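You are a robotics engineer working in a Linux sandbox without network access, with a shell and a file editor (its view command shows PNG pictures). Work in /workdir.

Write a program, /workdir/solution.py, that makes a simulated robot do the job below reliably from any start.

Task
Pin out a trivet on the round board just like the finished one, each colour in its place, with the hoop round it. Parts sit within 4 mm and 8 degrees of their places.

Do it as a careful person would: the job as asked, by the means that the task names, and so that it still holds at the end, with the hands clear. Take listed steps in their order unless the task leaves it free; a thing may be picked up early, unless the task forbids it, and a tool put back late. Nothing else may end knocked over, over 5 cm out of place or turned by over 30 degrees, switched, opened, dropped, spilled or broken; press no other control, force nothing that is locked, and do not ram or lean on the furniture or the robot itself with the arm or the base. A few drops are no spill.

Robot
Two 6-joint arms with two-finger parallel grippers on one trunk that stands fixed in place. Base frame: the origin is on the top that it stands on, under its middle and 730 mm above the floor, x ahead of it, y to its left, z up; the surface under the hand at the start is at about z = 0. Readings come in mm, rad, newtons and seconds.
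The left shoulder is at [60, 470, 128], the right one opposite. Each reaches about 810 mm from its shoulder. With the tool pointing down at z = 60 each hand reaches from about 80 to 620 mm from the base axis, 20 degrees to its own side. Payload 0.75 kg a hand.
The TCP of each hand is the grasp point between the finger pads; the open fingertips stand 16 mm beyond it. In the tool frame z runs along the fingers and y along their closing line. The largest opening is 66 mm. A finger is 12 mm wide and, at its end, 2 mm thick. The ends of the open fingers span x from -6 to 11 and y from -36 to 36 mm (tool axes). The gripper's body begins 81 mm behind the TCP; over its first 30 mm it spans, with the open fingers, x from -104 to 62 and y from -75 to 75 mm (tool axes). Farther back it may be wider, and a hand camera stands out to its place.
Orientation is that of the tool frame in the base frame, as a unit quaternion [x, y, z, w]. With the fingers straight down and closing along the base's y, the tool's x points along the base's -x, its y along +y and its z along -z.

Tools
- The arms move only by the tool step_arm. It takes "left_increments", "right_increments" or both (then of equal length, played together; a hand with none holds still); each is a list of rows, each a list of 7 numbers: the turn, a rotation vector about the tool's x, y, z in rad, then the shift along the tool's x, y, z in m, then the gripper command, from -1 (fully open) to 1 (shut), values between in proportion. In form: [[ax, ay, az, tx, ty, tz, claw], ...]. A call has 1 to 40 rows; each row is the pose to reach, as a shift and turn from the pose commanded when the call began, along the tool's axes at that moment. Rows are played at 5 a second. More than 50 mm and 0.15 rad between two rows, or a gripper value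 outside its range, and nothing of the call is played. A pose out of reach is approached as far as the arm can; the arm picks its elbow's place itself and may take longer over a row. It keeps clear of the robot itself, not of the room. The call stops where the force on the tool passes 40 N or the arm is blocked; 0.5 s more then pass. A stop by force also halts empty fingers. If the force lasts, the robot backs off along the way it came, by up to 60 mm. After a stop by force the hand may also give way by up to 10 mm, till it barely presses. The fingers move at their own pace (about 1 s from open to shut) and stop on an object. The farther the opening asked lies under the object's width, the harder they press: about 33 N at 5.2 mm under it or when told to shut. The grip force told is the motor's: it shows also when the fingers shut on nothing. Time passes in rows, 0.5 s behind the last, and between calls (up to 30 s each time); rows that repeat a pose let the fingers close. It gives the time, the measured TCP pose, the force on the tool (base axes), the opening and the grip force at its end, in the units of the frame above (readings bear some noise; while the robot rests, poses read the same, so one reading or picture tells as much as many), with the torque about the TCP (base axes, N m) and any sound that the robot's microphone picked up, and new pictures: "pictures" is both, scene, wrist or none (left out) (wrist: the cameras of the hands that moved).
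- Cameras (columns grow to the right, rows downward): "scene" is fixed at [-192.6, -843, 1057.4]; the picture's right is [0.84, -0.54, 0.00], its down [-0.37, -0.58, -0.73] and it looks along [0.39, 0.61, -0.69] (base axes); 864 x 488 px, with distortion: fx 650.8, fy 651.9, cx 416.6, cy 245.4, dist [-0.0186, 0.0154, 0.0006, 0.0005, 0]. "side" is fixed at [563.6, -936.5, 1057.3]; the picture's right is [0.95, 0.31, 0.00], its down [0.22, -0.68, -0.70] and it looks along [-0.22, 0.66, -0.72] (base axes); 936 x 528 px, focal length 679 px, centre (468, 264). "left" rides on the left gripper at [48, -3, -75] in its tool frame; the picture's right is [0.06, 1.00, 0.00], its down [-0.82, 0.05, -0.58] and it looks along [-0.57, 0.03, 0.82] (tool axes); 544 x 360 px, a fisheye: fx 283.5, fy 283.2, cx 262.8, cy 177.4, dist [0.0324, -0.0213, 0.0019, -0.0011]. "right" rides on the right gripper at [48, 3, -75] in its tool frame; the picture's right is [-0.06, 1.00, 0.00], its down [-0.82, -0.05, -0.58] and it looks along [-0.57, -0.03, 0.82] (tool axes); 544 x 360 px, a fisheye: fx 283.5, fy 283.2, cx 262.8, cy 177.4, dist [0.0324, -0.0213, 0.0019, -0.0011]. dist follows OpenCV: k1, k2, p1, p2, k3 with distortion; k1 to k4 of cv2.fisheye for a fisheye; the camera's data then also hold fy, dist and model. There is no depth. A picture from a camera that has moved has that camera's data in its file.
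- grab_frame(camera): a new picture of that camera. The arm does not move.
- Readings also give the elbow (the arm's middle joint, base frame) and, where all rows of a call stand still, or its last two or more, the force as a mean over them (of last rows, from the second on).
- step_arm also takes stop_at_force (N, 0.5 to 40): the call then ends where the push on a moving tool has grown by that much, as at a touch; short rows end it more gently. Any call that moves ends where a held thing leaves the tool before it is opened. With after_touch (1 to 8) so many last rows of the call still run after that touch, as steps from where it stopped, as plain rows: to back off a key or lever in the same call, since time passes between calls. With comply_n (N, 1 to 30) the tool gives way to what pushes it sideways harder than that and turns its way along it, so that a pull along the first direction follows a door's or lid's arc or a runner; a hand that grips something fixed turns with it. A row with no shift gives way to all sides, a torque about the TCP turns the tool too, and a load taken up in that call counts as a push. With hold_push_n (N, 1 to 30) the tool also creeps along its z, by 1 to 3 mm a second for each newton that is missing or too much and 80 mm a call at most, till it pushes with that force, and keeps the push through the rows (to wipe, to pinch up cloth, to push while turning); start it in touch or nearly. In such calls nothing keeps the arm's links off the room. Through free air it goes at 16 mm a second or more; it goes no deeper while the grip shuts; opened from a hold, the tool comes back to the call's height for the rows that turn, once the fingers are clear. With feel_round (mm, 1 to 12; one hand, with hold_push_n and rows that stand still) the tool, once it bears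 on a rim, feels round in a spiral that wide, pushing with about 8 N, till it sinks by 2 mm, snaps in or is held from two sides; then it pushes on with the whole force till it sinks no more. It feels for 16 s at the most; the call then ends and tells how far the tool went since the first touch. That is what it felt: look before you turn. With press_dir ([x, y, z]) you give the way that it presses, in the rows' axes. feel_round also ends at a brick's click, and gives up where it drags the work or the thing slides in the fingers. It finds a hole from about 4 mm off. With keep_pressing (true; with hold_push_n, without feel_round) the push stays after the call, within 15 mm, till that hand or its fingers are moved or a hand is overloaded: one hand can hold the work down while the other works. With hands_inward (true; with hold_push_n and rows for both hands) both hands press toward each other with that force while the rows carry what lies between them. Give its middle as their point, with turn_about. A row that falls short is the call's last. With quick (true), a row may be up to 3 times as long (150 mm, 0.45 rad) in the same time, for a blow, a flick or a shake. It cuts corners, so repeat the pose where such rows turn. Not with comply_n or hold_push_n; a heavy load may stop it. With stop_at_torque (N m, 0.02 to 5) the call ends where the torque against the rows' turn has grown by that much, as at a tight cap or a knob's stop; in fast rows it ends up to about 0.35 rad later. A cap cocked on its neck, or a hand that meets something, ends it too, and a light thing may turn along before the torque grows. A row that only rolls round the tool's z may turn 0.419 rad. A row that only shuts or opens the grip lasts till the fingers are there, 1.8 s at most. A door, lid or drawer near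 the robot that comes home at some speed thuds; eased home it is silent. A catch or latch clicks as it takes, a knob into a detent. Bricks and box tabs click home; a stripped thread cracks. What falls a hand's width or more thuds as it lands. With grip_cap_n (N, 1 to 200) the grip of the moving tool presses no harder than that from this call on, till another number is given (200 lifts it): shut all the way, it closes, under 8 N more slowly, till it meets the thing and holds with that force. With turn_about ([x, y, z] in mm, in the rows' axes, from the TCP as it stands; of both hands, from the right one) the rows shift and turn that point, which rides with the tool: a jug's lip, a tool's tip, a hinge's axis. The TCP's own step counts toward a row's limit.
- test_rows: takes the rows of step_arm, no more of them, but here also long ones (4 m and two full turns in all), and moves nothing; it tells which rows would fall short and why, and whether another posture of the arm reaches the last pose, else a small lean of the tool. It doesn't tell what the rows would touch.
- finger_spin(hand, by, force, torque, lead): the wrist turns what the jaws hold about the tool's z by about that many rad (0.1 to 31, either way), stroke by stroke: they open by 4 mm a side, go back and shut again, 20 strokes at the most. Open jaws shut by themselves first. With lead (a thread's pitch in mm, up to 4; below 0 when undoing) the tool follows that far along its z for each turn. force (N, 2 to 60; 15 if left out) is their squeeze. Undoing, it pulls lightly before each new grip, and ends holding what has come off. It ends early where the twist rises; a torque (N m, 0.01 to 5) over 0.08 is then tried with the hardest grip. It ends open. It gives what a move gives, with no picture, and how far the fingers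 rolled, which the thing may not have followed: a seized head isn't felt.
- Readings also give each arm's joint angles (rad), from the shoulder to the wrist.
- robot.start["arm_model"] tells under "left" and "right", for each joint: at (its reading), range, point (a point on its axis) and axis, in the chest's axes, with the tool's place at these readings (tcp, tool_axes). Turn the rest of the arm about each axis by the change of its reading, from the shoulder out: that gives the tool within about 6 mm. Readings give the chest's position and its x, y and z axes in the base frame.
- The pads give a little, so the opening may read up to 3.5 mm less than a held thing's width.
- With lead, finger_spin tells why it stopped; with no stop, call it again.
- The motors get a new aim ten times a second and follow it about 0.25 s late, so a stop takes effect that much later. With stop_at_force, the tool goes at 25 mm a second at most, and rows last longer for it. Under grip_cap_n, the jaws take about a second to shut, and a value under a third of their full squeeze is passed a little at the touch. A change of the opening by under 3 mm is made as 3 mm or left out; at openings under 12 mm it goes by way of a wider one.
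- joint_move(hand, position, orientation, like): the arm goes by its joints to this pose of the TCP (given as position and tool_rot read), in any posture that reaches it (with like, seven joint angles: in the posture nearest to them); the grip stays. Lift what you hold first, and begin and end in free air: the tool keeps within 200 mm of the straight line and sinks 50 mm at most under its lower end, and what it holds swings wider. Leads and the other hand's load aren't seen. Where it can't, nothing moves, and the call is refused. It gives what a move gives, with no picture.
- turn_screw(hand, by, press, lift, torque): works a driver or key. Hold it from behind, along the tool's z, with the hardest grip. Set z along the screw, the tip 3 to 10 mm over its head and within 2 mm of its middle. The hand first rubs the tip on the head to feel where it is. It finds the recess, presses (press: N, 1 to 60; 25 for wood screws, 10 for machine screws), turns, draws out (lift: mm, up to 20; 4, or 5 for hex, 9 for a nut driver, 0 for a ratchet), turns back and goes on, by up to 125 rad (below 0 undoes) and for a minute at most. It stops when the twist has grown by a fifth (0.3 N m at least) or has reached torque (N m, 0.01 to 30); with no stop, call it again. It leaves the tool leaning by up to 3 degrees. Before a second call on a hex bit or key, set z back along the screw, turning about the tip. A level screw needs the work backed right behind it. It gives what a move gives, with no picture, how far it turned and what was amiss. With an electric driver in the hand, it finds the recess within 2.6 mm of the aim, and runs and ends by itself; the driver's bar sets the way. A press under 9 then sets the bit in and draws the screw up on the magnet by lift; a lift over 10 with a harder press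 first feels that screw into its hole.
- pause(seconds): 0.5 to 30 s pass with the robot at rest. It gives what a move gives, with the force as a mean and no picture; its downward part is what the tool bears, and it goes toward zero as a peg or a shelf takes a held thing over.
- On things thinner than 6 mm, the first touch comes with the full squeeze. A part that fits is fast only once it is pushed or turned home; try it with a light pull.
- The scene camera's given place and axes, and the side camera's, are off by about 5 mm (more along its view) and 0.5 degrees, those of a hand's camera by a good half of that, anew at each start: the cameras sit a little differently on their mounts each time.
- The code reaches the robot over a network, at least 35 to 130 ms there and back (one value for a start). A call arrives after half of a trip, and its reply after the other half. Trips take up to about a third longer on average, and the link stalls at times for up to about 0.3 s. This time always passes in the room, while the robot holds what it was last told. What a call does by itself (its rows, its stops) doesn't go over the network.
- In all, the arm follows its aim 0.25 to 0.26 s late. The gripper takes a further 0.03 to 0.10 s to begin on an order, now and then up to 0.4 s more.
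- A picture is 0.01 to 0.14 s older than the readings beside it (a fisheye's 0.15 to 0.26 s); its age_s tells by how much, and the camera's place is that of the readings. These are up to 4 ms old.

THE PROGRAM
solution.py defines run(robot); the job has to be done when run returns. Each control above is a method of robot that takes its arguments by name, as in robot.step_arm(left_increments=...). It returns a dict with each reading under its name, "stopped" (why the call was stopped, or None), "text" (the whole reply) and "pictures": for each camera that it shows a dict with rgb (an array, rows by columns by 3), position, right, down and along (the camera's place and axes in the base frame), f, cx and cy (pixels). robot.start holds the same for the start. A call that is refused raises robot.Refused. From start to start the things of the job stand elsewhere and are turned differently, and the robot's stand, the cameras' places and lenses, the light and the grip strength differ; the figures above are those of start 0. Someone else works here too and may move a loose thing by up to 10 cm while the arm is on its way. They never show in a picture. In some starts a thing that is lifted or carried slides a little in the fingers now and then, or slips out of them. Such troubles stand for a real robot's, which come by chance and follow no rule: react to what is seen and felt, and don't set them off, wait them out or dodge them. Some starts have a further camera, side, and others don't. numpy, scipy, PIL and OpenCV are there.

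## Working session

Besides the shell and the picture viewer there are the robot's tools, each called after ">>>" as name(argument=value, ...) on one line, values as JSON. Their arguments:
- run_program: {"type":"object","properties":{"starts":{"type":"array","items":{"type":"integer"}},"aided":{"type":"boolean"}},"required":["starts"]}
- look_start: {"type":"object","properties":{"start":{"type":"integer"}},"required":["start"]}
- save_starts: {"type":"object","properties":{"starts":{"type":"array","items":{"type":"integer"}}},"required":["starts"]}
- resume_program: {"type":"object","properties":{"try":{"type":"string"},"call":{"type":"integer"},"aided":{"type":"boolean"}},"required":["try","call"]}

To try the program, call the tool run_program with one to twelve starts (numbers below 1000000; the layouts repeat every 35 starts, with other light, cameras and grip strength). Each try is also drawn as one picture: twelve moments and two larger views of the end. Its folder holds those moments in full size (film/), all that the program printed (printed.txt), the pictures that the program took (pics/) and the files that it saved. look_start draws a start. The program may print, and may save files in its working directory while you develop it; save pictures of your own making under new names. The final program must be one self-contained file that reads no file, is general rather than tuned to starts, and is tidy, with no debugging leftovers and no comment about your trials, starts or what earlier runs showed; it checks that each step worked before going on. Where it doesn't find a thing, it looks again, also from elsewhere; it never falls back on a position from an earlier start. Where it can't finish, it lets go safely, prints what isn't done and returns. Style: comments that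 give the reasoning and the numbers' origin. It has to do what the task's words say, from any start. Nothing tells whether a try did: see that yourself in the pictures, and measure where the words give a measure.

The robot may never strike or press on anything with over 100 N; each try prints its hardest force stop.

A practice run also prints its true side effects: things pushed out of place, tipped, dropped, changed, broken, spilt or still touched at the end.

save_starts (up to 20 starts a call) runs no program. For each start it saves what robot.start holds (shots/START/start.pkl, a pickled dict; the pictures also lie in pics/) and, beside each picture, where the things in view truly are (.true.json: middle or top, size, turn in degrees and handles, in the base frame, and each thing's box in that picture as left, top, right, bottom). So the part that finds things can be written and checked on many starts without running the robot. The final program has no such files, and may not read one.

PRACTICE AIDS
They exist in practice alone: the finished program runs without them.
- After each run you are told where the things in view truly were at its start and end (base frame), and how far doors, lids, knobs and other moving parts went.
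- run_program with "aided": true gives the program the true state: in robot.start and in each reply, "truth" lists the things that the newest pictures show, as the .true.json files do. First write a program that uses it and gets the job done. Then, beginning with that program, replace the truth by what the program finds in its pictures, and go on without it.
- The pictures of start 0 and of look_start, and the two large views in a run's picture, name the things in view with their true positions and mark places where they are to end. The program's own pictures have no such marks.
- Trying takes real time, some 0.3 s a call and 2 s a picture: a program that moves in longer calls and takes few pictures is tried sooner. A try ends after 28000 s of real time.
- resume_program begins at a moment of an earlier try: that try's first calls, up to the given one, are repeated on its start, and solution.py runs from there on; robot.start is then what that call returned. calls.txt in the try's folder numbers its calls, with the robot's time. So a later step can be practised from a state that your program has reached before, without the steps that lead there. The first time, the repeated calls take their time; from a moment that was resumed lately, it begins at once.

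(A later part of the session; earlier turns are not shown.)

```bash
cd /workdir && cat src/p4_parts.py
```

```text
# ---------------------------------------------------------------- rosettes, beads and the hoop

class Kind:
    """A kind of part, as a solid of revolution; profile holds (radius, height) of the upper half of its section."""

    def __init__(self, name, roughness, sure, profile):
        self.name, self.roughness, self.sure = name, roughness, sure
        self.section = np.array([(r, side * z) for r, z in profile for side in (-1, 1)])
        self.radius, self.half = self.section.max(0)
        self.surface = np.vstack([ring(r, z, 72) for r, z in self.section])


# Sections fitted to the outlines in hand camera pictures; the weave makes the outline ripple by the roughness.
ROSETTE = Kind("rosette", 0.35, 0.72, [(27.6, 0.8), (26.9, 2.2), (25.3, 3)])
BEAD = Kind("bead", 0.1, 0.85, [(9.5, 0), (9.5, 2), (9.4, 3.5), (9.05, 4.9), (8.3, 6.1), (7.3, 7.1), (6, 7.5)])
HOOP = Kind("hoop", 0.2, 0.7, [(87, 5.5), (87.8, 7), (89.5, 7.5), (91.2, 7), (92, 5.5)])
BORE_RADIUS, BORE_MOUTH = 2.6, 6.85     # where a bead's bore begins to look dark


def opponent(rgb):
    """Lightness and two colour differences; these count double, as shadows change them least."""
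    r, g, b = np.moveaxis(rgb, -1, 0)
    return np.stack([(r + g + b) / 3, 1.5 * (r - b), 2 * g - r - b], -1)


def doubt(shift, turn, lever=(0, 0, 0)):
    """The covariance of a pose that may be off by so much along and about each axis; it lies at lever from the pivot."""
    root = np.diag(np.r_[np.ones(3) * shift, np.ones(3) * turn])
    root[:3, 3:] = np.cross(root[3:, 3:], lever).T
    return root @ root.T


class Part:
    """A part's middle and axis, with the covariance of their shift and turn."""

    def __init__(self, kind, colour, centre, axis=UP, covariance=None):
        self.kind, self.colour, self.centre, self.axis = kind, colour, np.array(centre, float), unit(axis)
        self.covariance = doubt(1, 0.02) if covariance is None else covariance
        self.swell = self.match = self.seen = 0.0    # the share of the visible outline that lay on an edge; the share visible

    def __str__(self):
        return f"{self.colour} {self.kind.name}"

    def placed(self, p, R):
        """This part, given in the frame (p, R), in the outer frame."""
        both = np.kron(np.eye(2), R)
        return Part(self.kind, self.colour, p + R @ self.centre, R @ self.axis, both @ self.covariance @ both.T)

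    def within(self, p, R):
        return self.placed(-R.T @ p, R.T)

    def alike(self, other):
        return self.kind is other.kind and self.colour == other.colour

    def near(self, other, view):
        """Whether the two could be one and the same part; along the view's line of sight that is hard to tell."""
        way, sight = other.centre - self.centre, unit(self.centre - view.p)
        return self.kind is other.kind and norm(np.cross(way, sight)) < 0.5 * self.kind.radius + 4 and norm(way) < 40

    def bulk(self):
        return self.points(self.kind.surface[::3])

    def tilt(self):
        return np.arccos(min(1.0, abs(self.axis[2])))

    def angle_to(self, other):
        return np.arccos(min(1.0, abs(self.axis @ other.axis)))

    def points(self, local):
        return self.centre + local @ turn_between(UP, self.axis).T

    def outline(self, view):
        """Points of the part that lie on its outline in this view, and for each a direction out of the part."""
        if self.kind is HOOP:
            out = ring(1, 0, 120)
            P = self.points(out[:, None] * HOOP.section[:, :1] + UP * HOOP.section[:, 1:])
            across = unit(np.cross(self.points(np.cross(UP, out)) - self.centre, P.mean(1) - view.p))
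            extent, rows = ((P - view.p) * across[:, None]).sum(2), np.arange(len(P))
            return np.vstack([P[rows, extent.argmax(1)], P[rows, extent.argmin(1)]]), np.vstack([across, -across])
        P = self.points(self.kind.surface)
        Q = (P - view.p) @ turn_between(UP, unit(self.centre - view.p))
        flat = (1000 * Q[:, :2] / np.maximum(Q[:, 2:], 1)).astype(np.float32)
        hull = cv2.convexHull(flat, returnPoints=False).ravel()
        hull = np.r_[hull, hull[0]]
        # The points are spread evenly, so that the share of them on an edge is a share of the outline's length.
        length = np.r_[0, np.cumsum(norm(np.diff(flat[hull], axis=0)))]
        P = np.column_stack([np.interp(np.arange(72) * length[-1] / 72, length, x) for x in P[hull].T])
        across = unit(np.cross(np.roll(P, 1, 0) - np.roll(P, -1, 0), P - view.p))
        return P, across * np.sign((across * (P - self.centre)).sum())

    def edge_marks(self, view, image, reach):
        """The outline's points with the pixels and normals of the picture's edges, up to reach pixels away."""
        P, across = self.outline(view)
        uv = view.project(P)
        tangent = unit(view.project(P + 0.1 * np.cross(across, unit(P - view.p))) - uv)
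        normal = tangent[:, ::-1] * [1, -1]
        normal *= np.sign(((view.project(P + 0.1 * across) - uv) * normal).sum(1))[:, None]
        line = uv[:, None] + normal[:, None] * np.arange(-reach - 1, reach + 4.01, 0.5)[:, None]
        colour = np.mean([sample(image, line + k * tangent[:, None]) for k in (-1, 0, 1)], 0)
        change = norm(opponent(colour[:, 4:] - colour[:, :-4]))
        # The outline has an even ground outside it, which the edges within the weave have not.
        edge = change[:, :-6] - 0.6 * np.nan_to_num(np.maximum(change[:, 6:] - 8, 0))
        level = 20 + 0.15 * np.nan_to_num(colour[:, 2:-8].mean(2))
        strength = np.nan_to_num(np.tanh(np.maximum(edge, 0) / level))
        # First the whole outline is shifted and swollen to where it meets most edges; then each point looks round it.
        steps = np.arange(-reach, reach + 0.1, max(1, reach / 8))
        trials = np.array(list(itertools.product(steps, steps, steps[np.abs(steps) <= reach / 3])))
        offset = trials[:, :2] @ normal.T + trials[:, 2:]
        index = np.clip((offset + reach) * 2, 0, 4 * reach).round().astype(int)
        votes = (strength[np.arange(len(P)), index] * (np.abs(offset) <= reach)).sum(1) - 0.5 * norm(trials) / reach
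        near = np.exp(-0.5 * ((np.arange(4 * reach + 1) / 2 - reach - offset[votes.argmax(), :, None]) / (1.5 + reach / 4)) ** 2)
        k = np.clip((np.nan_to_num(edge) * near).argmax(1), 1, 4 * reach - 1)
        rows = np.arange(len(P))
        around = change[rows[:, None], k[:, None] + [-1, 0, 1]]
        visible = np.isfinite(change[:, 2 * reach - 2:2 * reach + 3]).all(1)
        good = np.isfinite(around).all(1) & (strength[rows, k] > 0.25)
        at = k + peaks(np.nan_to_num(around))[0] - 1
        return P[good], (uv + normal * (at / 2 - reach)[:, None])[good], normal[good], visible

    def bore_mark(self, view, reach):
        """The mouth of a bead's bore with the pixel of the dark spot that matches it; None if none shows."""
        facing = self.axis * np.sign(self.axis @ (view.p - self.centre))
        mouth = self.centre + facing * BORE_MOUTH
        if facing @ unit(view.p - mouth) < 0.35:
            return None
        uv = view.project(mouth)
        rim = view.project(mouth + ring(BORE_RADIUS, 0) @ turn_between(UP, facing).T) - uv
        spots = uv + np.stack(np.meshgrid(*[np.arange(-reach, reach + 0.1, 0.5)] * 2), -1)
        light = np.log(view.visible().sum(2) + 30)
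        inside, outside = (sample(light, spots[:, :, None] + rim * k) for k in (0.7, 1.35))
        contrast = np.nan_to_num(np.sort(outside - inside, -1)[..., :9].mean(-1))
        if contrast.max() < 0.07:
            return None
        weight = np.maximum(contrast - 0.8 * contrast.max(), 0)
        return mouth, (spots * weight[..., None]).sum((0, 1)) / weight.sum()

    def fit(self, view, slack, reaches=(8, 3, 2), swell=None):
        """The part refitted to this view; slack is the covariance of what may have changed since the last one.

        Blur, glare and the weave swell the outline by some pixels; swell gives them where they are known.
        """
        image, x = view.visible(), np.zeros(7)
        root = np.linalg.cholesky(self.covariance + slack + doubt(1e-3, 1e-5))
        rough = np.hypot(0.45, self.kind.roughness * view.f[0] / norm(self.centre - view.p))
        swell, leeway = (0.0, rough) if swell is None else (swell, 0.25)
        part = self
        for reach in reaches:
            P, seen, normal, visible = part.edge_marks(view, image, reach)
            edges = len(P)
            bore = part.bore_mark(view, reach + 2) if self.kind is BEAD and reach <= 4 else None
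            if bore:
                P, seen, normal = (np.vstack(pair) for pair in zip((P, seen, normal), point_mark(*bore, 2.0)))
            arms = (P - part.centre) @ rot(root[3:] @ x[:6])

            def misfit(x):
                step = root @ x[:6]
                error = ((view.project(self.centre + step[:3] + arms @ rot(step[3:]).T) - seen) * normal).sum(1)
                error[:edges] += swell + leeway * x[6]
                return np.r_[error, x]      # neighbouring marks err alike, so each counts as good to 1 px only

            x, information, error = solve(misfit, x, 0.7, 3)
            step = root @ x[:6]
            part = Part(self.kind, self.colour, self.centre + step[:3], rot(step[3:]) @ self.axis,
                        root @ np.linalg.inv(information)[:6, :6] @ root.T)
        part.seen, part.swell = visible.mean(), swell + leeway * x[6]
        part.match = min(1.0, np.exp(-0.5 * (error[:edges] / (0.3 + 0.6 * rough)) ** 2).sum() / max(visible.sum(), 12))
        # A bead that faces the camera has to show a dark bore, unless the camera looks right through it.
        facing = abs(part.axis @ unit(view.p - part.centre))
        if self.kind is BEAD and 0.65 < facing < 0.96 and not (bore and norm(error[edges:edges + 2]) < 2.5):
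            part.match *= 0.7
        # Seen edge on, a rosette would match any straight edge.
        if self.kind is ROSETTE and facing < 0.3:
            part.match *= 0.5
        return part

    def study(self, views):
        """The pose that suits all these views best; it is tried upright first, then tilted every way."""
        tilts = {BEAD: (35, 65, 90), ROSETTE: (18, 36, 55), HOOP: (7, 14)}[self.kind]
        axes = [self.axis] + [UP * np.cos(tilt * DEG) + way for tilt in tilts for way in ring(np.sin(tilt * DEG), 0, 8)]
        best = None
        for axis in axes:
            part, matches = Part(self.kind, self.colour, self.centre, axis, doubt([4, 4, 8], tilts[0] * DEG / 2)), []
            for view in views:
                part = part.fit(view, doubt(0.7, 0.005), (18, 7, 3, 2))
                matches.append(part.match)
            # A part lies on something, between the table and the pins' tips; one view tells heights to about 8 mm.
            lowest = part.bulk()[:, 2].min()
            part.match = np.mean(matches) / 2 + min(matches) / 2 - max(0, -8 - lowest, lowest - 40) / 50
            if best is None or part.match > best.match + 0.02:
                best = part
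            if best.match > self.kind.sure:
                break
        return best

    def gone(self, view):
        """Whether this view has a good sight of the part's place and shows no such outline there."""
        way = self.centre - view.p
        if norm(way) > 380 or unit(way)[2] > -0.7 or not np.isfinite(sample(view.rgb, view.project(self.centre[None]))).all():
            return False
        part = self.fit(view, doubt(4, 0.05), (10, 3, 2))
        return part.seen > 0.75 and part.match < 0.3

    def told(self, rows, values, sigmas):
        """The part, given that these rows of its pose (shift, then turn) have to change by values, give or take."""
        gain = self.covariance[:, rows] @ np.linalg.inv(self.covariance[np.ix_(rows, rows)] + np.diag(np.square(sigmas)))
        step = gain @ values
        part = Part(self.kind, self.colour, self.centre + step[:3], rot(step[3:]) @ self.axis,
                    self.covariance - gain @ self.covariance[rows])
        part.match, part.swell = self.match, self.swell
        return part

    def colour_seen(self, view):
        """The colour that this view shows in the part's place; None if no part has it, or if it is not one all over."""
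        facing = unit(view.p - self.centre)
        if self.kind is HOOP:
            return "striped"
        if self.kind is BEAD:
            P = self.centre + np.stack([ring(r, 0, 24) for r in (4.5, 6, 7.5)], 1) @ turn_between(UP, facing).T
        else:
            P = self.points(np.stack([ring(r, np.sign(self.axis @ facing) * 3, 48) for r in (14, 17, 20, 23)], 1))
        rgb = sample(view.visible(0.4), view.project(P)) + 3
        # Each picture has an exposure of its own, so lightness is taken against the picture's bright parts.
        rgb /= np.percentile(view.rgb[::4, ::4].mean(2), 85)
        whole, *sectors = (colour_name(self.kind, some.reshape(-1, 3)) for some in [rgb, *np.split(rgb, 6)])
        # A cream bead is smooth, unlike the weave: its lightness changes little from one sample to the next.
        change = np.abs(np.diff(np.log(rgb.sum(2)), axis=0))
        if self.kind is BEAD and whole == "cream" and (change > 0.2).sum() > 0.22 * np.isfinite(change).sum():
            return None
        shown = np.isfinite(rgb[..., 0]).reshape(6, -1).mean(1) > 1 / 3
        return whole if sectors.count(whole) > (0.45 if self.kind is BEAD else 0.7) * shown.sum() else None


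def colour_name(kind, rgb):
    """The colour of a part of this kind that shows these pixels; None if there is none such, or too few show.

    As logarithms against green, (red, blue) measure (-0.43, -0.32) on green and (0.04, -0.11) on cream beads,
    (0.1, -0.2) on cream, (0.07, -0.05) on black and (0.25 or more, -0.1) on red rosettes, (0.22, -0.39) on wood
    and (-0.13, 0.11) on the table.
    """
    shown = np.isfinite(rgb[:, 0])
    if shown.mean() <= 1 / 3:
        return None
    dark, light, bright = np.log(np.percentile(rgb[shown].mean(1), [20, 50, 80]))
    red, _, blue = np.log(np.median(rgb[shown] / rgb[shown, 1:2], 0))
    if kind is BEAD:
        if red < -0.22 and blue < -0.12:
            return "green"
        return "cream" if -0.08 < red < 0.2 and blue > -0.3 and light > -0.7 else None
    if red < -0.03 or blue < -0.28:
        return None
    if red > 0.2:
        return "red"
    # Glare can make the black one light or speckled, but not yellow.
    if bright - dark > max(0.42, 1.1 + 4 * blue):
        return "striped"
    return "black" if light - 5 * blue < 0.2 else "cream"


def on_table(P):
    """Whether places lie on the robot's table; the next table has hoops and bands that are no part of the job."""
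    return (P[..., 0] > -90) & (P[..., 0] < 740) & (np.abs(P[..., 1]) < 570)


def spot_discs(view, kind, height):
    """Guesses at parts of this kind: discs of its size that have more of a part's colour than all round them."""
    r, g, b = np.moveaxis(np.log(view.visible(0.7) + 20), -1, 0)
    pale = np.minimum(np.minimum(r, g), b)
    uv = np.stack(np.meshgrid(*[np.arange(0.0, n, 2) for n in pale.shape[::-1]]), -1)
    centres = view.at_height(uv, height)
    sight = unit(centres - view.p)
    u = unit(np.cross(sight, UP + 1e-6))
    sideways, upright, flat = (view.project(centres + e) - uv for e in (u, np.cross(u, sight), np.cross(u, UP)))

    def circle(image, radius, other, middle=uv):
        """The image's values, least first, on a circle round each pixel; sideways and other span its plane."""
        x, y, _ = ring(1, 0, 16).T[..., None]
        offsets = (sideways[:, :, None] * x + other[:, :, None] * y) * np.atleast_3d(radius)[..., None]
        values = sample(image, (middle[:, :, None] + offsets).reshape(len(uv), -1, 2))
        return np.sort(values.reshape(*offsets.shape[:3], -1), 2)

    # A bead looks round from all sides; a rosette is taken to lie flat.
    if kind is BEAD:
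        creamy = np.minimum(g - np.nanmedian(g) + 0.6, 0) - 1.5 * np.hypot(r - g - 0.05, b - g + 0.11)
        # Where wood meets table their colours mix to cream, in a line that is too thin to last through this.
        creamy = cv2.morphologyEx(np.nan_to_num(creamy, nan=-1), cv2.MORPH_OPEN, np.ones((3, 3), np.uint8))
        image, other = np.dstack([1.5 * (g - np.maximum(r, b)), pale, creamy]), upright
    else:
        busy = cv2.GaussianBlur(np.nan_to_num(stripes(view)), (0, 0), 2)
        image, other = np.dstack([r - g, 2 * pale, -np.maximum(r, b), busy]), flat
    inside = circle(image, 0.7 * kind.radius, other)
    outside = -circle(-image, 1.1 * kind.radius + 1.5 + 2 / norm(sideways), other)
    contrast = np.nan_to_num(inside[:, :, 2:7].mean(2) - outside[:, :, 1:3].mean(2)).max(-1)
    if kind is BEAD:
        # On pale wood in glare only the bore tells; unlike a brass pin it is as dark in red as in blue.
        mouth, image = view.project(centres + BORE_MOUTH * UP), np.dstack([1.4 * r - 0.4 * b, creamy])
        face, bore = circle(image, 4.8, flat, mouth), circle(image, 1.3, flat, mouth)
        darker, uneven = face[:, :, 1, 0] - bore[:, :, 12, 0], face[:, :, 13, 0] - face[:, :, 1, 0]
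        contrast = np.fmax(contrast, (darker - 0.7 * uneven) * (face[:, :, 8, 1] > -0.2))
    usable = np.isfinite(outside[:, :, 10, 0]) & (sight[..., 2] < -0.6) & on_table(centres) & (norm(other) > 0.45)
    score = cv2.GaussianBlur((contrast * usable).clip(0).astype(np.float32), (0, 0), 0.6)
    found = []
    while score.max() > (0.1 if kind is BEAD else 0.15) and len(found) < 16:
        best = np.unravel_index(score.argmax(), score.shape)
        near = norm(centres - centres[best]) < 1.5 * kind.radius
        weight = np.maximum(score - 0.5 * score[best], 0) * near
        found.append(Part(kind, None, np.tensordot(weight, centres, 2) / weight.sum()))
        score[near] = 0
    return found


def stripes(view):
    """1 where light and dark lie close together, as on the hoop, and 0 on even ground."""
    light, window = np.log(cv2.GaussianBlur(view.rgb.sum(2), (0, 0), 0.6) + 60), np.ones((5, 5), np.uint8)
    image = np.clip((cv2.dilate(light, window) - cv2.erode(light, window) - 0.15) / 0.55, 0, 1)
    image[view.hidden > 0] = np.nan
    return image


def spot_hoop(view, height):
    """A guess at the hoop, if there is one: the best ring of stripes that has its size and even ground round it."""
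    cell = 3.0
    x, y = np.meshgrid(np.arange(-90, 740, cell), np.arange(-600, 600, cell), indexing="ij")
    grid = np.dstack([x, y, np.full(x.shape, height)])
    busy = sample(stripes(view), view.project(grid))
    shown = (np.isfinite(busy) & (unit(grid - view.p)[..., 2] < -0.45)).astype(np.float32)
    r = np.hypot(*np.meshgrid(*[np.arange(-40, 41) * cell] * 2))

    def mean_on(radius):
        band = (np.abs(r - radius) < cell).astype(np.float32)
        total, share = (cv2.filter2D(image, -1, band / band.sum(), borderType=cv2.BORDER_CONSTANT)
                        for image in (np.nan_to_num(busy) * shown, shown))
        return total / np.maximum(share, 0.6)

    score = mean_on(HOOP.radius - 2.5) - mean_on(HOOP.radius + 16)
    best = np.unravel_index(score.argmax(), score.shape)
    return [Part(HOOP, None, grid[best])] if score[best] > 0.35 else []
```

```bash
cd /workdir && cat src/p5_room.py src/p6_bench.py
```

```text
# ---------------------------------------------------------------- the finished trivet on its stand

# The stand's make, measured in hand camera pictures: the card's lean and the height of the trivet's middle.
CARD_LEAN, SAMPLE_HEIGHT = 57.7 * DEG, 106.0
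# The stand's side view as (distance behind the trivet's middle, height); it is 240 mm wide.
STAND_SIDE, STAND_HALF_WIDTH = np.array([[-68, 0], [-68, 14], [66, 228], [88, 230], [120, 10], [120, 0]]), 121.0
KINDS = [ROSETTE] * 7 + [BEAD] * 6      # what goes on each pin


class Stand:
    """The middle of the finished trivet, the way its card leans away, and how far off that place may be."""

    def __init__(self, middle, yaw, margin):
        self.middle, self.yaw, self.margin = middle, yaw, margin
        # The card's axes answer to the board's: up the card is away from the robot, as a worker would compare them.
        self.R = rot([0, 0, yaw]) @ rot([0, -CARD_LEAN, 0])

    def outline(self):
        side = np.array([[x, 0, z] for x, z in STAND_SIDE])
        local = np.vstack([side + [0, y, 0] for y in np.linspace(-STAND_HALF_WIDTH, STAND_HALF_WIDTH, 7)])
        return self.middle * [1, 1, 0] + local @ rot([0, 0, self.yaw]).T

    def pattern(self, view):
        """The colour on each pin, None where it does not show."""
        return [Part(kind, None, self.middle + self.R @ (pin + UP * (kind.half - HOOP.half)), self.R[:, 2]).colour_seen(view)
                for kind, pin in zip(KINDS, PINS)]


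def find_stand(view, margin):
    """The stand as this view shows it; None if it does not show."""
    rgb = view.visible()
    r, g, b = np.moveaxis(np.log(rgb + 20), -1, 0)
    image = np.clip(np.dstack([stripes(view), (r - g - 0.3) / 0.2, (g - np.maximum(r, b) - 0.05) / 0.15,
                               (warmth(rgb) - 0.05) / 0.1]), 0, 1)
    along = np.linspace(-1, 1, 12)[:, None] * [0, 112, 0]

    def shown(poses, local, channel):
        """The channel's mean over the last axis of points given in the card's axes, for poses (x, y, z, yaw)."""
        c, s = np.cos(poses[:, 3:]), np.sin(poses[:, 3:])
        x, y, z = (local.reshape(-1, 3) @ rot([0, -CARD_LEAN, 0]).T).T
        P = poses[:, None, :3] + np.stack([c * x - s * y, s * x + c * y, 0 * c + z], -1)
        values = np.nan_to_num(sample(image[..., channel], view.project(P)), nan=0.2)
        return values.reshape(-1, *local.shape[:-1]).mean(-1)

    def score(poses):
        """A ring of stripes on a plain card, red rosettes and green beads inside it, and a wooden lip below."""
        hoop = shown(poses, ring(89.5, 3, 24), 0) - shown(poses, ring(105, -7.5, 24), 0)
        red = np.sort(shown(poses, PINS[1:7, None] + ring(22, -2, 8), 1), 1)[:, -2:].mean(1)
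        green = np.sort(shown(poses, PINS[7:, None] + ring(5, 3, 4), 2), 1)[:, -3:].mean(1)
        lip = shown(poses, along + [-115, 0, -1], 3) - shown(poses, along + [-104, 0, -7.5], 3)
        return hoop + 0.5 * (red + green + lip) - 0.1 * ((poses[:, 2] - SAMPLE_HEIGHT) / margin * 2) ** 2

    grid = block((150, -500, -48), (740, 500, 48), 8)
    poses = np.column_stack([grid[:, :2], np.full(len(grid), SAMPLE_HEIGHT), grid[:, 2] * DEG])
    poses = np.vstack([some[shown(some, PINS[1:7], 1) > 0.25] for some in np.array_split(poses, 8)])[:30000]
    if len(poses) == 0:
        return None
    best = poses[score(poses).argmax()]
    for step in (4, 4, 3, 2, 2, 1, 1):
        poses = best + step * np.array(list(itertools.product((-1, 0, 1), repeat=4))) * [1, 1, 1, DEG]
        best = poses[score(poses).argmax()]
    return Stand(best[:3], best[3], margin) if score(best[None])[0] > 1.3 else None


# ---------------------------------------------------------------- keeping clear

def block(low, high, step):
    axes = [np.linspace(a, b, int(np.ceil((b - a) / step)) + 1) for a, b in zip(low, high)]
    return np.stack(np.meshgrid(*axes), -1).reshape(-1, 3)


# The open hand in tool axes, within the stated bounds and as the fixed cameras show it: rail, bracket, camera,
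# wrist, knuckles and fingertips.
HAND = np.vstack([block((-24, -76, -111), (24, 76, -78), 16), block((-106, -26, -140), (-24, 26, -81), 16),
                  block((24, -16, -111), (64, 16, -68), 16), block((-35, -35, -235), (35, 35, -111), 24),
                  block((-22, -69, -78), (22, 69, -34), 20)])
TIPS = block((-2, -35, TIP), (8, 35, TIP), 12)


def finger_points(shut, opening):
    """All that the two fingers fill between these two openings, in tool axes; they are wedges."""
    up, x, y = block((0, 0, 0), (1, 1, 1), 0.125).T
    up = up ** 1.5
    finger = np.column_stack([-1.6 - 18 * up + x * (9.8 + 28 * up),
                              shut / 2 + y * ((opening - shut) / 2 + 2.2 + 22 * up), TIP - 50 * up])
    return np.vstack([finger, finger * [1, -1, 1]])


class Heights:
    """How high things reach over each spot of the table."""
    CELL, CORNER, SHAPE = 2.0, np.array([-260.0, -720.0]), (540, 720)

    def __init__(self, top=None):
        # The table counts as 1 mm lower than it is: the soft arm may brush it with its fingertips.
        self.top = np.full(self.SHAPE, -1, np.float32) if top is None else top.copy()
        self.widened = {}

    @classmethod
    def places(cls):
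        return np.moveaxis(np.indices(cls.SHAPE), 0, -1) * cls.CELL + cls.CORNER

    def cells(self, P):
        index = np.clip(((P[..., :2] - self.CORNER) / self.CELL).round().astype(int), 0, np.array(self.SHAPE) - 1)
        return index[..., 0], index[..., 1]

    def post(self, centre, radius, top):
        near = block(centre * [1, 1, 0] - [radius, radius, 0], centre * [1, 1, 0] + [radius, radius, 0], self.CELL / 2)
        cells = self.cells(near[norm((near - centre)[:, :2]) <= radius])
        self.top[cells] = np.maximum(self.top[cells], top)

    def add_part(self, part):
        shares = [1] if part.kind is HOOP else np.linspace(0, 1, int(part.kind.radius))
        P = part.points(np.vstack([ring(r * share, z, int(4 * r)) for r, z in part.kind.section for share in shares]))
        np.maximum.at(self.top, self.cells(P), P[:, 2] + 0.5)

    def add_stand(self, stand):
        x, y = np.moveaxis((self.places() - stand.middle[:2]) @ rot([0, 0, stand.yaw])[:2, :2], -1, 0)
        x = x - np.clip(x - STAND_SIDE[2, 0], -stand.margin, stand.margin)
        top = np.interp(x, *STAND_SIDE[1:-1].T, left=-1, right=-1)
        self.top = np.maximum(self.top, np.where(np.abs(y) < STAND_HALF_WIDTH + stand.margin, top, -1).astype(np.float32))

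    def gap(self, P, margin):
        """The least height of these points above anything that comes within margin of them sideways."""
        if margin not in self.widened:
            size = 2 * int(round(margin / self.CELL)) + 1
            self.widened[margin] = cv2.dilate(self.top, cv2.getStructuringElement(cv2.MORPH_ELLIPSE, (size, size)))
        return (P[..., 2] - self.widened[margin][self.cells(P)]).min()


def forearm_points(arm, q):
    """The underside of the forearm, which is about 70 mm thick."""
    elbow, _, wrist = arm.frames(q)[2][2:5]
    across = unit(np.cross(wrist - elbow, UP))
    return np.vstack([np.linspace(elbow, wrist, 14) + across * y - 35 * UP for y in (-35, 0, 35)])


# ---------------------------------------------------------------- getting about and looking

# (radius, top) of the robot's mast and of an arm's foot as the fixed cameras show them, with 10 mm to spare.
MAST, FOOT = [(60, 60), (50, 125), (35, 600)], [(113, 25), (75, 200)]
CRUISE = 58.0       # fingertips and load travel this high: 20 mm over the pins, and what slips out falls little
MARGINS = [-6, 0, 4, 8, 16, 28]     # grades of clearance; the first stands for none
SIGHT = unit([-0.36, 0, 0.93])      # from the hand camera past the fingertips, in tool axes
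LOW_WOOD = 11.0                     # the height of the boards that the parts come on
# Views of the board that tell the joints' errors apart, the farthest first: yaw, tilt, roll (degrees), distance.
CALIBRATION_VIEWS = [(0, 0, 0, 210), (0, 30, -10, 170), (50, 10, 0, 140), (50, 30, 10, 110),
                     (15, -10, 0, 110), (0, 10, -10, 85), (-30, 25, 0, 100), (-30, -5, 10, 150)]


def level(v):
    return v * np.array([1.0, 1.0, 0.0])


class Bench:
    """The arms and all that they have seen of the table."""

    def __init__(self, robot):
        self.robot = robot
        self.arms = [Arm(robot, side) for side in ("left", "right")]
        self.posts = [(np.zeros(3), *post) for post in MAST] + [(level(arm.shoulder), *post) for arm in self.arms for post in FOOT]
        self.board = None
        self.loose, self.seated, self.ruled_out = [], [], []
        self.wood = np.full(Heights.SHAPE, np.nan)      # 1 where wood showed last, 0 where the table did
        self.map_room(None)

    def map_room(self, stand):
        self.stand, self.tall = stand, Heights()
        x, y = np.moveaxis(Heights.places(), -1, 0)
        self.tall.top[(x > 740) | (np.abs(y) > 590)] = 600      # the walls and the next table's things
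        for post in self.posts:
            self.tall.post(*post)
        if stand:
            self.tall.add_stand(stand)

    def obstacles(self, target=None):
        """The heights of everything known but the target."""
        heights = Heights(np.maximum(self.tall.top, np.where(self.wood > 0, LOW_WOOD, -1).astype(np.float32)))
        others = self.seated + self.loose
        if target:
            others = [part for part in others if part.kind is not target.kind or norm(part.centre - target.centre) > 9]
            if target.kind is BEAD:     # a cream bead may itself have passed for wood
                heights.top[norm(Heights.places() - target.centre[:2]) < BEAD.radius + 4] = -1
        heights.post(self.board.centre, BOARD_RADIUS, BOARD_HEIGHT)
        for pin in self.board.world(PINS):
            heights.post(pin, PIN_RADIUS + 0.5, BOARD_HEIGHT + PIN_HEIGHT)
        for part in others:
            heights.add_part(part)
        return heights

    # Getting about.

    @staticmethod
    def shape(load):
        return np.vstack([HAND, TIPS] + ([load.bulk()] if load else []))

    def room(self, arm, q):
        """The grade of clearance between the tall things and the forearm, hand and load in this posture."""
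        p, R = arm.forward(q)
        P = np.vstack([p + self.shape(arm.load) @ R.T, forearm_points(arm, q)])
        P[:, 2] = np.maximum(P[:, 2], 5)
        return next((margin for margin in MARGINS[:0:-1] if self.tall.gap(P, margin) > 3), MARGINS[0])

    def rise(self, p, R, load):
        return CRUISE - p[2] - (self.shape(load) @ R[2]).min()

    def climb(self, arm, q):
        """The way up from this posture to cruising height; at full stretch it leans toward the shoulder."""
        p, R = arm.forward(q)
        rise = self.rise(p, R, arm.load)
        if rise < 2:
            return [q]
        for lean in (0, 0.5):
            path = arm.line(q, p + rise * (UP + lean * unit(level(arm.shoulder - p))), R)
            if path:
                return [q] + path
        raise Trouble(f"the {arm.side} arm cannot rise from there")

    @staticmethod
    def home(arm):
        """Beside the work, where the arm hides nothing from the fixed cameras and is out of the other's way."""
        return arm.posture(level(arm.shoulder) + [200, 0, 220], pointing(0))

    def detours(self, arm, start, end):
        """Lists of postures to pass through: none at first, then ever higher and nearer to the shoulder."""
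        def aside(q, back, rise):
            p, R = arm.forward(q)
            return arm.posture(p + back * unit(level(arm.shoulder - p)) + rise * UP, R)

        yield []
        for back, rise in ((0, 25), (50, 30), (110, 30), (50, 110), (110, 110), (110, 230)):
            a, middle, b = (aside(q, back, rise) for q in (start, (start + end) / 2, end))
            yield from ([middle], [a], [b], [a, b], [a, middle, b])
        for back, rise in ((60, 40), (120, 120)):
            yield [aside(start, back, rise), self.home(arm), aside(end, back, rise)]

    def passable(self, arm, path):
        """Whether a path stays high and keeps the best clearance; toward its ends it need be no better than they."""
        ends = [(arm.forward(q)[0], self.room(arm, q)) for q in (path[0], path[-1])]
        for q in path:
            p, R = arm.forward(q)
            wanted = min(room + 0.12 * norm(p - at) for at, room in ends)
            if self.rise(p, R, arm.load) > 9 or self.room(arm, q) < max(m for m in MARGINS[:-1] if m <= wanted):
                return False
        return True

    def route(self, arm, goal):
        """Up, across and down to the posture goal; None if there is no clear way."""
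        up, down = self.climb(arm, arm.joints()), self.climb(arm, goal)[::-1]
        for vias in self.detours(arm, up[-1], down[0]):
            if all(via is not None for via in vias):
                stops = [up[-1], *vias, down[0]]
                across = [q for a, b in zip(stops, stops[1:]) for q in arm.swing(a, b)]
                if self.passable(arm, up[-1:] + across):
                    return up[1:] + across + down[1:]
        return None

    def park(self, arm):
        if not arm.parked:
            arm.follow(self.route(arm, self.home(arm)))
            arm.parked = True
        if not arm.aim_known:
            arm.fix_aim()

    def travel(self, arm, goal):
        """Goes to the posture goal, with the other arm out of the way, and returns the view from there."""
        for other in self.arms:
            if other is not arm or not arm.aim_known:
                self.park(other)
        path = self.route(arm, goal)
        arm.parked = arm.parked and path is None
        return arm.follow(path, look=True)

    # Looking.

    def viewpoint(self, arm, spot, R, distance):
        """The posture that shows the spot from so far off, if it is clear and nothing tall is in the line of sight."""
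        q = arm.posture(spot - R @ (SIGHT * distance + arm.mount[0]), R)
        if q is None or self.rise(*arm.forward(q), None) > 10 or self.room(arm, q) < 16:
            return None
        return q if self.tall.gap(spot - np.outer(np.arange(40, distance, 8), R @ SIGHT), 4) > 0 else None

    def views_of(self, spot, distance, turn=0.0):
        """Looks at the spot from the handiest side, then from others that differ from all before by 28 degrees."""
        def effort(option):
            arm, yaw, tilt = option
            return ((yaw - turn) / 70) ** 2 + (tilt / 22) ** 2 + 0.6 * arm.parked + ((norm(spot - arm.shoulder) - 350) / 250) ** 2

        options, sights = list(itertools.product(self.arms, range(-120, 121, 30), (-25, -10, 5, 20, 35))), []
        while options:
            options.sort(key=effort, reverse=True)
            arm, yaw, tilt = options.pop()
            R = pointing(bearing(spot - arm.shoulder) + yaw * DEG, tilt * DEG)
            if all(sight @ R @ SIGHT < np.cos(28 * DEG) for sight in sights):
                q = self.viewpoint(arm, spot, R, distance)
                if q is not None and self.route(arm, q):
                    sights.append(R @ SIGHT)
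                    arm.opening = FULL_OPENING
                    yield self.travel(arm, q)

    def by_board(self, view, parts=()):
        """The view with its camera placed by the board's rim, pins and screws, where these parts leave them open."""
        masked = view.copy()
        for part in [*self.seated, *self.loose, *parts]:
            if part.kind is not HOOP:
                masked.cover(part.bulk(), 3)
        # The calibrated arm is good to about 1 mm and 0.25 degrees here.
        placed = self.board.locate_camera(masked, (5, 3), (1, 0.25 * DEG))[0]
        placed.hidden = view.hidden
        return placed

    def notice(self, view):
        """Brings the loose parts and the map of wood up to date with this view, and returns the parts that it shows."""
        view = view.copy()
        view.cover(self.stand.outline(), 5)
        for centre, radius, top in self.posts:
            for z in np.arange(0, top, 40):
                view.cover(centre + np.vstack([ring(radius - 5, z), ring(radius - 5, min(z + 40, top))]))
        # Parts lie on the table or on boards and pedestals up to 22 mm high.
        guesses = spot_discs(view, BEAD, 12) + spot_discs(view, ROSETTE, 18) + spot_hoop(view, HOOP.half)
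        found = []
        for part in guesses:
            if part.colour_seen(view) and not any(part.near(other, view) for other in self.seated + self.ruled_out):
                part = part.study([view])
                part.colour = part.colour_seen(view)
                sound = part.colour and part.match > part.kind.sure - 0.14 and part.seen > 0.5
                if sound and not any(part.near(other, view) for other in self.seated + found):
                    found.append(part)
        self.loose = [old for old in self.loose if not (any(old.near(new, view) for new in found) or old.gone(view))] + found
        for part in found + self.seated:
            view.cover(part.bulk(), 4)
        view.cover(self.board.centre + np.vstack([ring(BOARD_RADIUS, z, 36) for z in (0, -BOARD_HEIGHT)]), 3)
        cells = np.dstack([Heights.places(), np.full(Heights.SHAPE, LOW_WOOD - 2)])
        warm = warmth(sample(view.visible(), view.project(cells)))
        shown = np.isfinite(warm) & (unit(cells - view.p)[..., 2] < -0.65)
        self.wood[shown] = warm[shown] > 0.07
        return found

    def survey(self, spot, turn=0.0):
        for view in itertools.islice(self.views_of(level(spot), 330, turn), 1):
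            self.notice(view)

    def inspect(self, hint):
        """The exact pose of a part that was last seen here, from two sides; None if it is not there."""
        self.loose = [part for part in self.loose if part is not hint]
        views, part = [], hint
        for view in itertools.islice(self.views_of(hint.centre, 300 if hint.kind is HOOP else 175), 3):
            if self.on_board(hint):
                view = self.by_board(view, [hint])
            same = [other for other in self.notice(view) if other.alike(hint) and norm(other.centre - hint.centre) < 45]
            if same:
                part = min(same, key=lambda other: norm(other.centre - part.centre))
                self.loose.remove(part)
            views.append(view)
            if len(views) > 1:
                best = max((part.study(pair) for pair in itertools.combinations(views, 2)), key=lambda fit: fit.match)
                if best.match > hint.kind.sure - 0.22 and hint.colour in [best.colour_seen(view) for view in views]:
                    return self.at_rest(best)
        self.ruled_out.append(part)
        return None

    def on_board(self, part):
        return norm(level(part.centre - self.board.centre)) < BOARD_RADIUS

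    def at_rest(self, part):
        """A part that stands about upright at about the height of a known surface is taken to stand on it."""
        floors = [BOARD_HEIGHT, BOARD_HEIGHT + 2 * ROSETTE.half] if self.on_board(part) else [0, 10, 22]
        drop = min((floor + part.kind.half - part.centre[2] for floor in floors), key=abs)
        if abs(drop) > 3.5 or part.tilt() > {BEAD: 14, ROSETTE: 6, HOOP: 2}[part.kind] * DEG:
            return part
        upright = rotvec(turn_between(part.axis, UP * np.sign(part.axis[2])))
        return part.told([2, 3, 4], [drop, *upright[:2]], [0.4, 0.003, 0.003])

    # Taking stock.

    def overviews(self):
        """The fixed cameras' pictures, then the hand cameras' from above the stand's top."""
        for camera in ("scene", "side"):
            if camera in self.robot.start["pictures"]:
                yield View(self.robot.grab_frame(camera=camera)["pictures"][camera])
        for tilt, arm, azimuth in itertools.product((15, 30), self.arms, (65, 40)):
            azimuth *= -np.sign(arm.shoulder[1]) * DEG
            yield self.travel(arm, arm.posture(level(arm.shoulder) + 330 * heading(azimuth) + 300 * UP, pointing(azimuth, tilt * DEG)))

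    def find_board_and_stand(self):
        best = 0
        for view in self.overviews():
            if not self.stand:
                self.map_room(find_stand(view, 30))
            score, place = board_candidates(view)[0]
            if score > best:
                best, self.board = score, Board(place)
            # The whole disc scores near 1, the square stock board near 0.5.
            if self.stand and best > 0.7:
                return
        if not self.stand or best < 0.55:
            raise Trouble("the finished trivet or the round board was not found")

    def calibrate(self, arm):
        """The motors' readings are off by degrees, so the arm learns its true pose from pictures of the empty board."""
        outward = -np.sign(arm.shoulder[1])
        for yaw, tilt, roll, distance in CALIBRATION_VIEWS:
            R = pointing(bearing(self.board.centre - arm.shoulder) - outward * yaw * DEG, tilt * DEG, roll * DEG)
            q = arm.posture(self.board.centre - R @ SIGHT * distance, R)
            # Without a first sight the hand may be some centimetres off, and stays well away.
            if q is None or self.room(arm, q) < 16 or (distance < 140 and not arm.sights) or not self.route(arm, q):
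                continue
            view, board = self.travel(arm, q), Board(self.board.centre, self.board.yaw)
            if not arm.sights:
                board.centre = min((place for _, place in board_candidates(view)), key=lambda place: norm(place - board.centre))
            view, _ = board.locate_camera(view, (25, 15), (15, 3 * DEG))
            board.yaw += board.turn_seen(view)
            view, spots = board.locate_camera(view, (10, 5, 3, 3), (15, 5 * DEG))
            if spots >= 6:
                arm.sights.append(Sight(view, board))
                calibrate(self.arms, self.board)
        if len(arm.sights) < 3:
            raise Trouble(f"the {arm.side} hand's camera did not make out the board's pins")
        arm.gains = (WOOD / np.median([sight.colour for sight in arm.sights], 0)).astype(np.float32)

    def read_sample(self):
        """The colour on each pin of the finished trivet, once it has won by two votes among the views from its front."""
        votes = [collections.Counter() for _ in PINS]
        arms = sorted(self.arms, key=lambda arm: arm.parked)
        for distance, arm, yaw, tilt in itertools.product((260, 320, 210), arms, (0, 20, -20, 40, -40), (30, 15, 40)):
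            R = pointing(self.stand.yaw + yaw * DEG, tilt * DEG)
            q = self.viewpoint(arm, self.stand.middle + 40 * self.stand.R[:, 2], R, distance)
            if q is None or not self.route(arm, q):
                continue
            view = self.travel(arm, q)
            stand = find_stand(view, 8)
            if stand:
                self.map_room(stand)
                for vote, colour in zip(votes, stand.pattern(view)):
                    vote.update([colour] if colour else [])
                if all(vote and 2 * max(vote.values()) - sum(vote.values()) >= 2 for vote in votes):
                    return [max(vote, key=vote.get) for vote in votes]
        raise Trouble("the finished trivet's colours could not be read")
```

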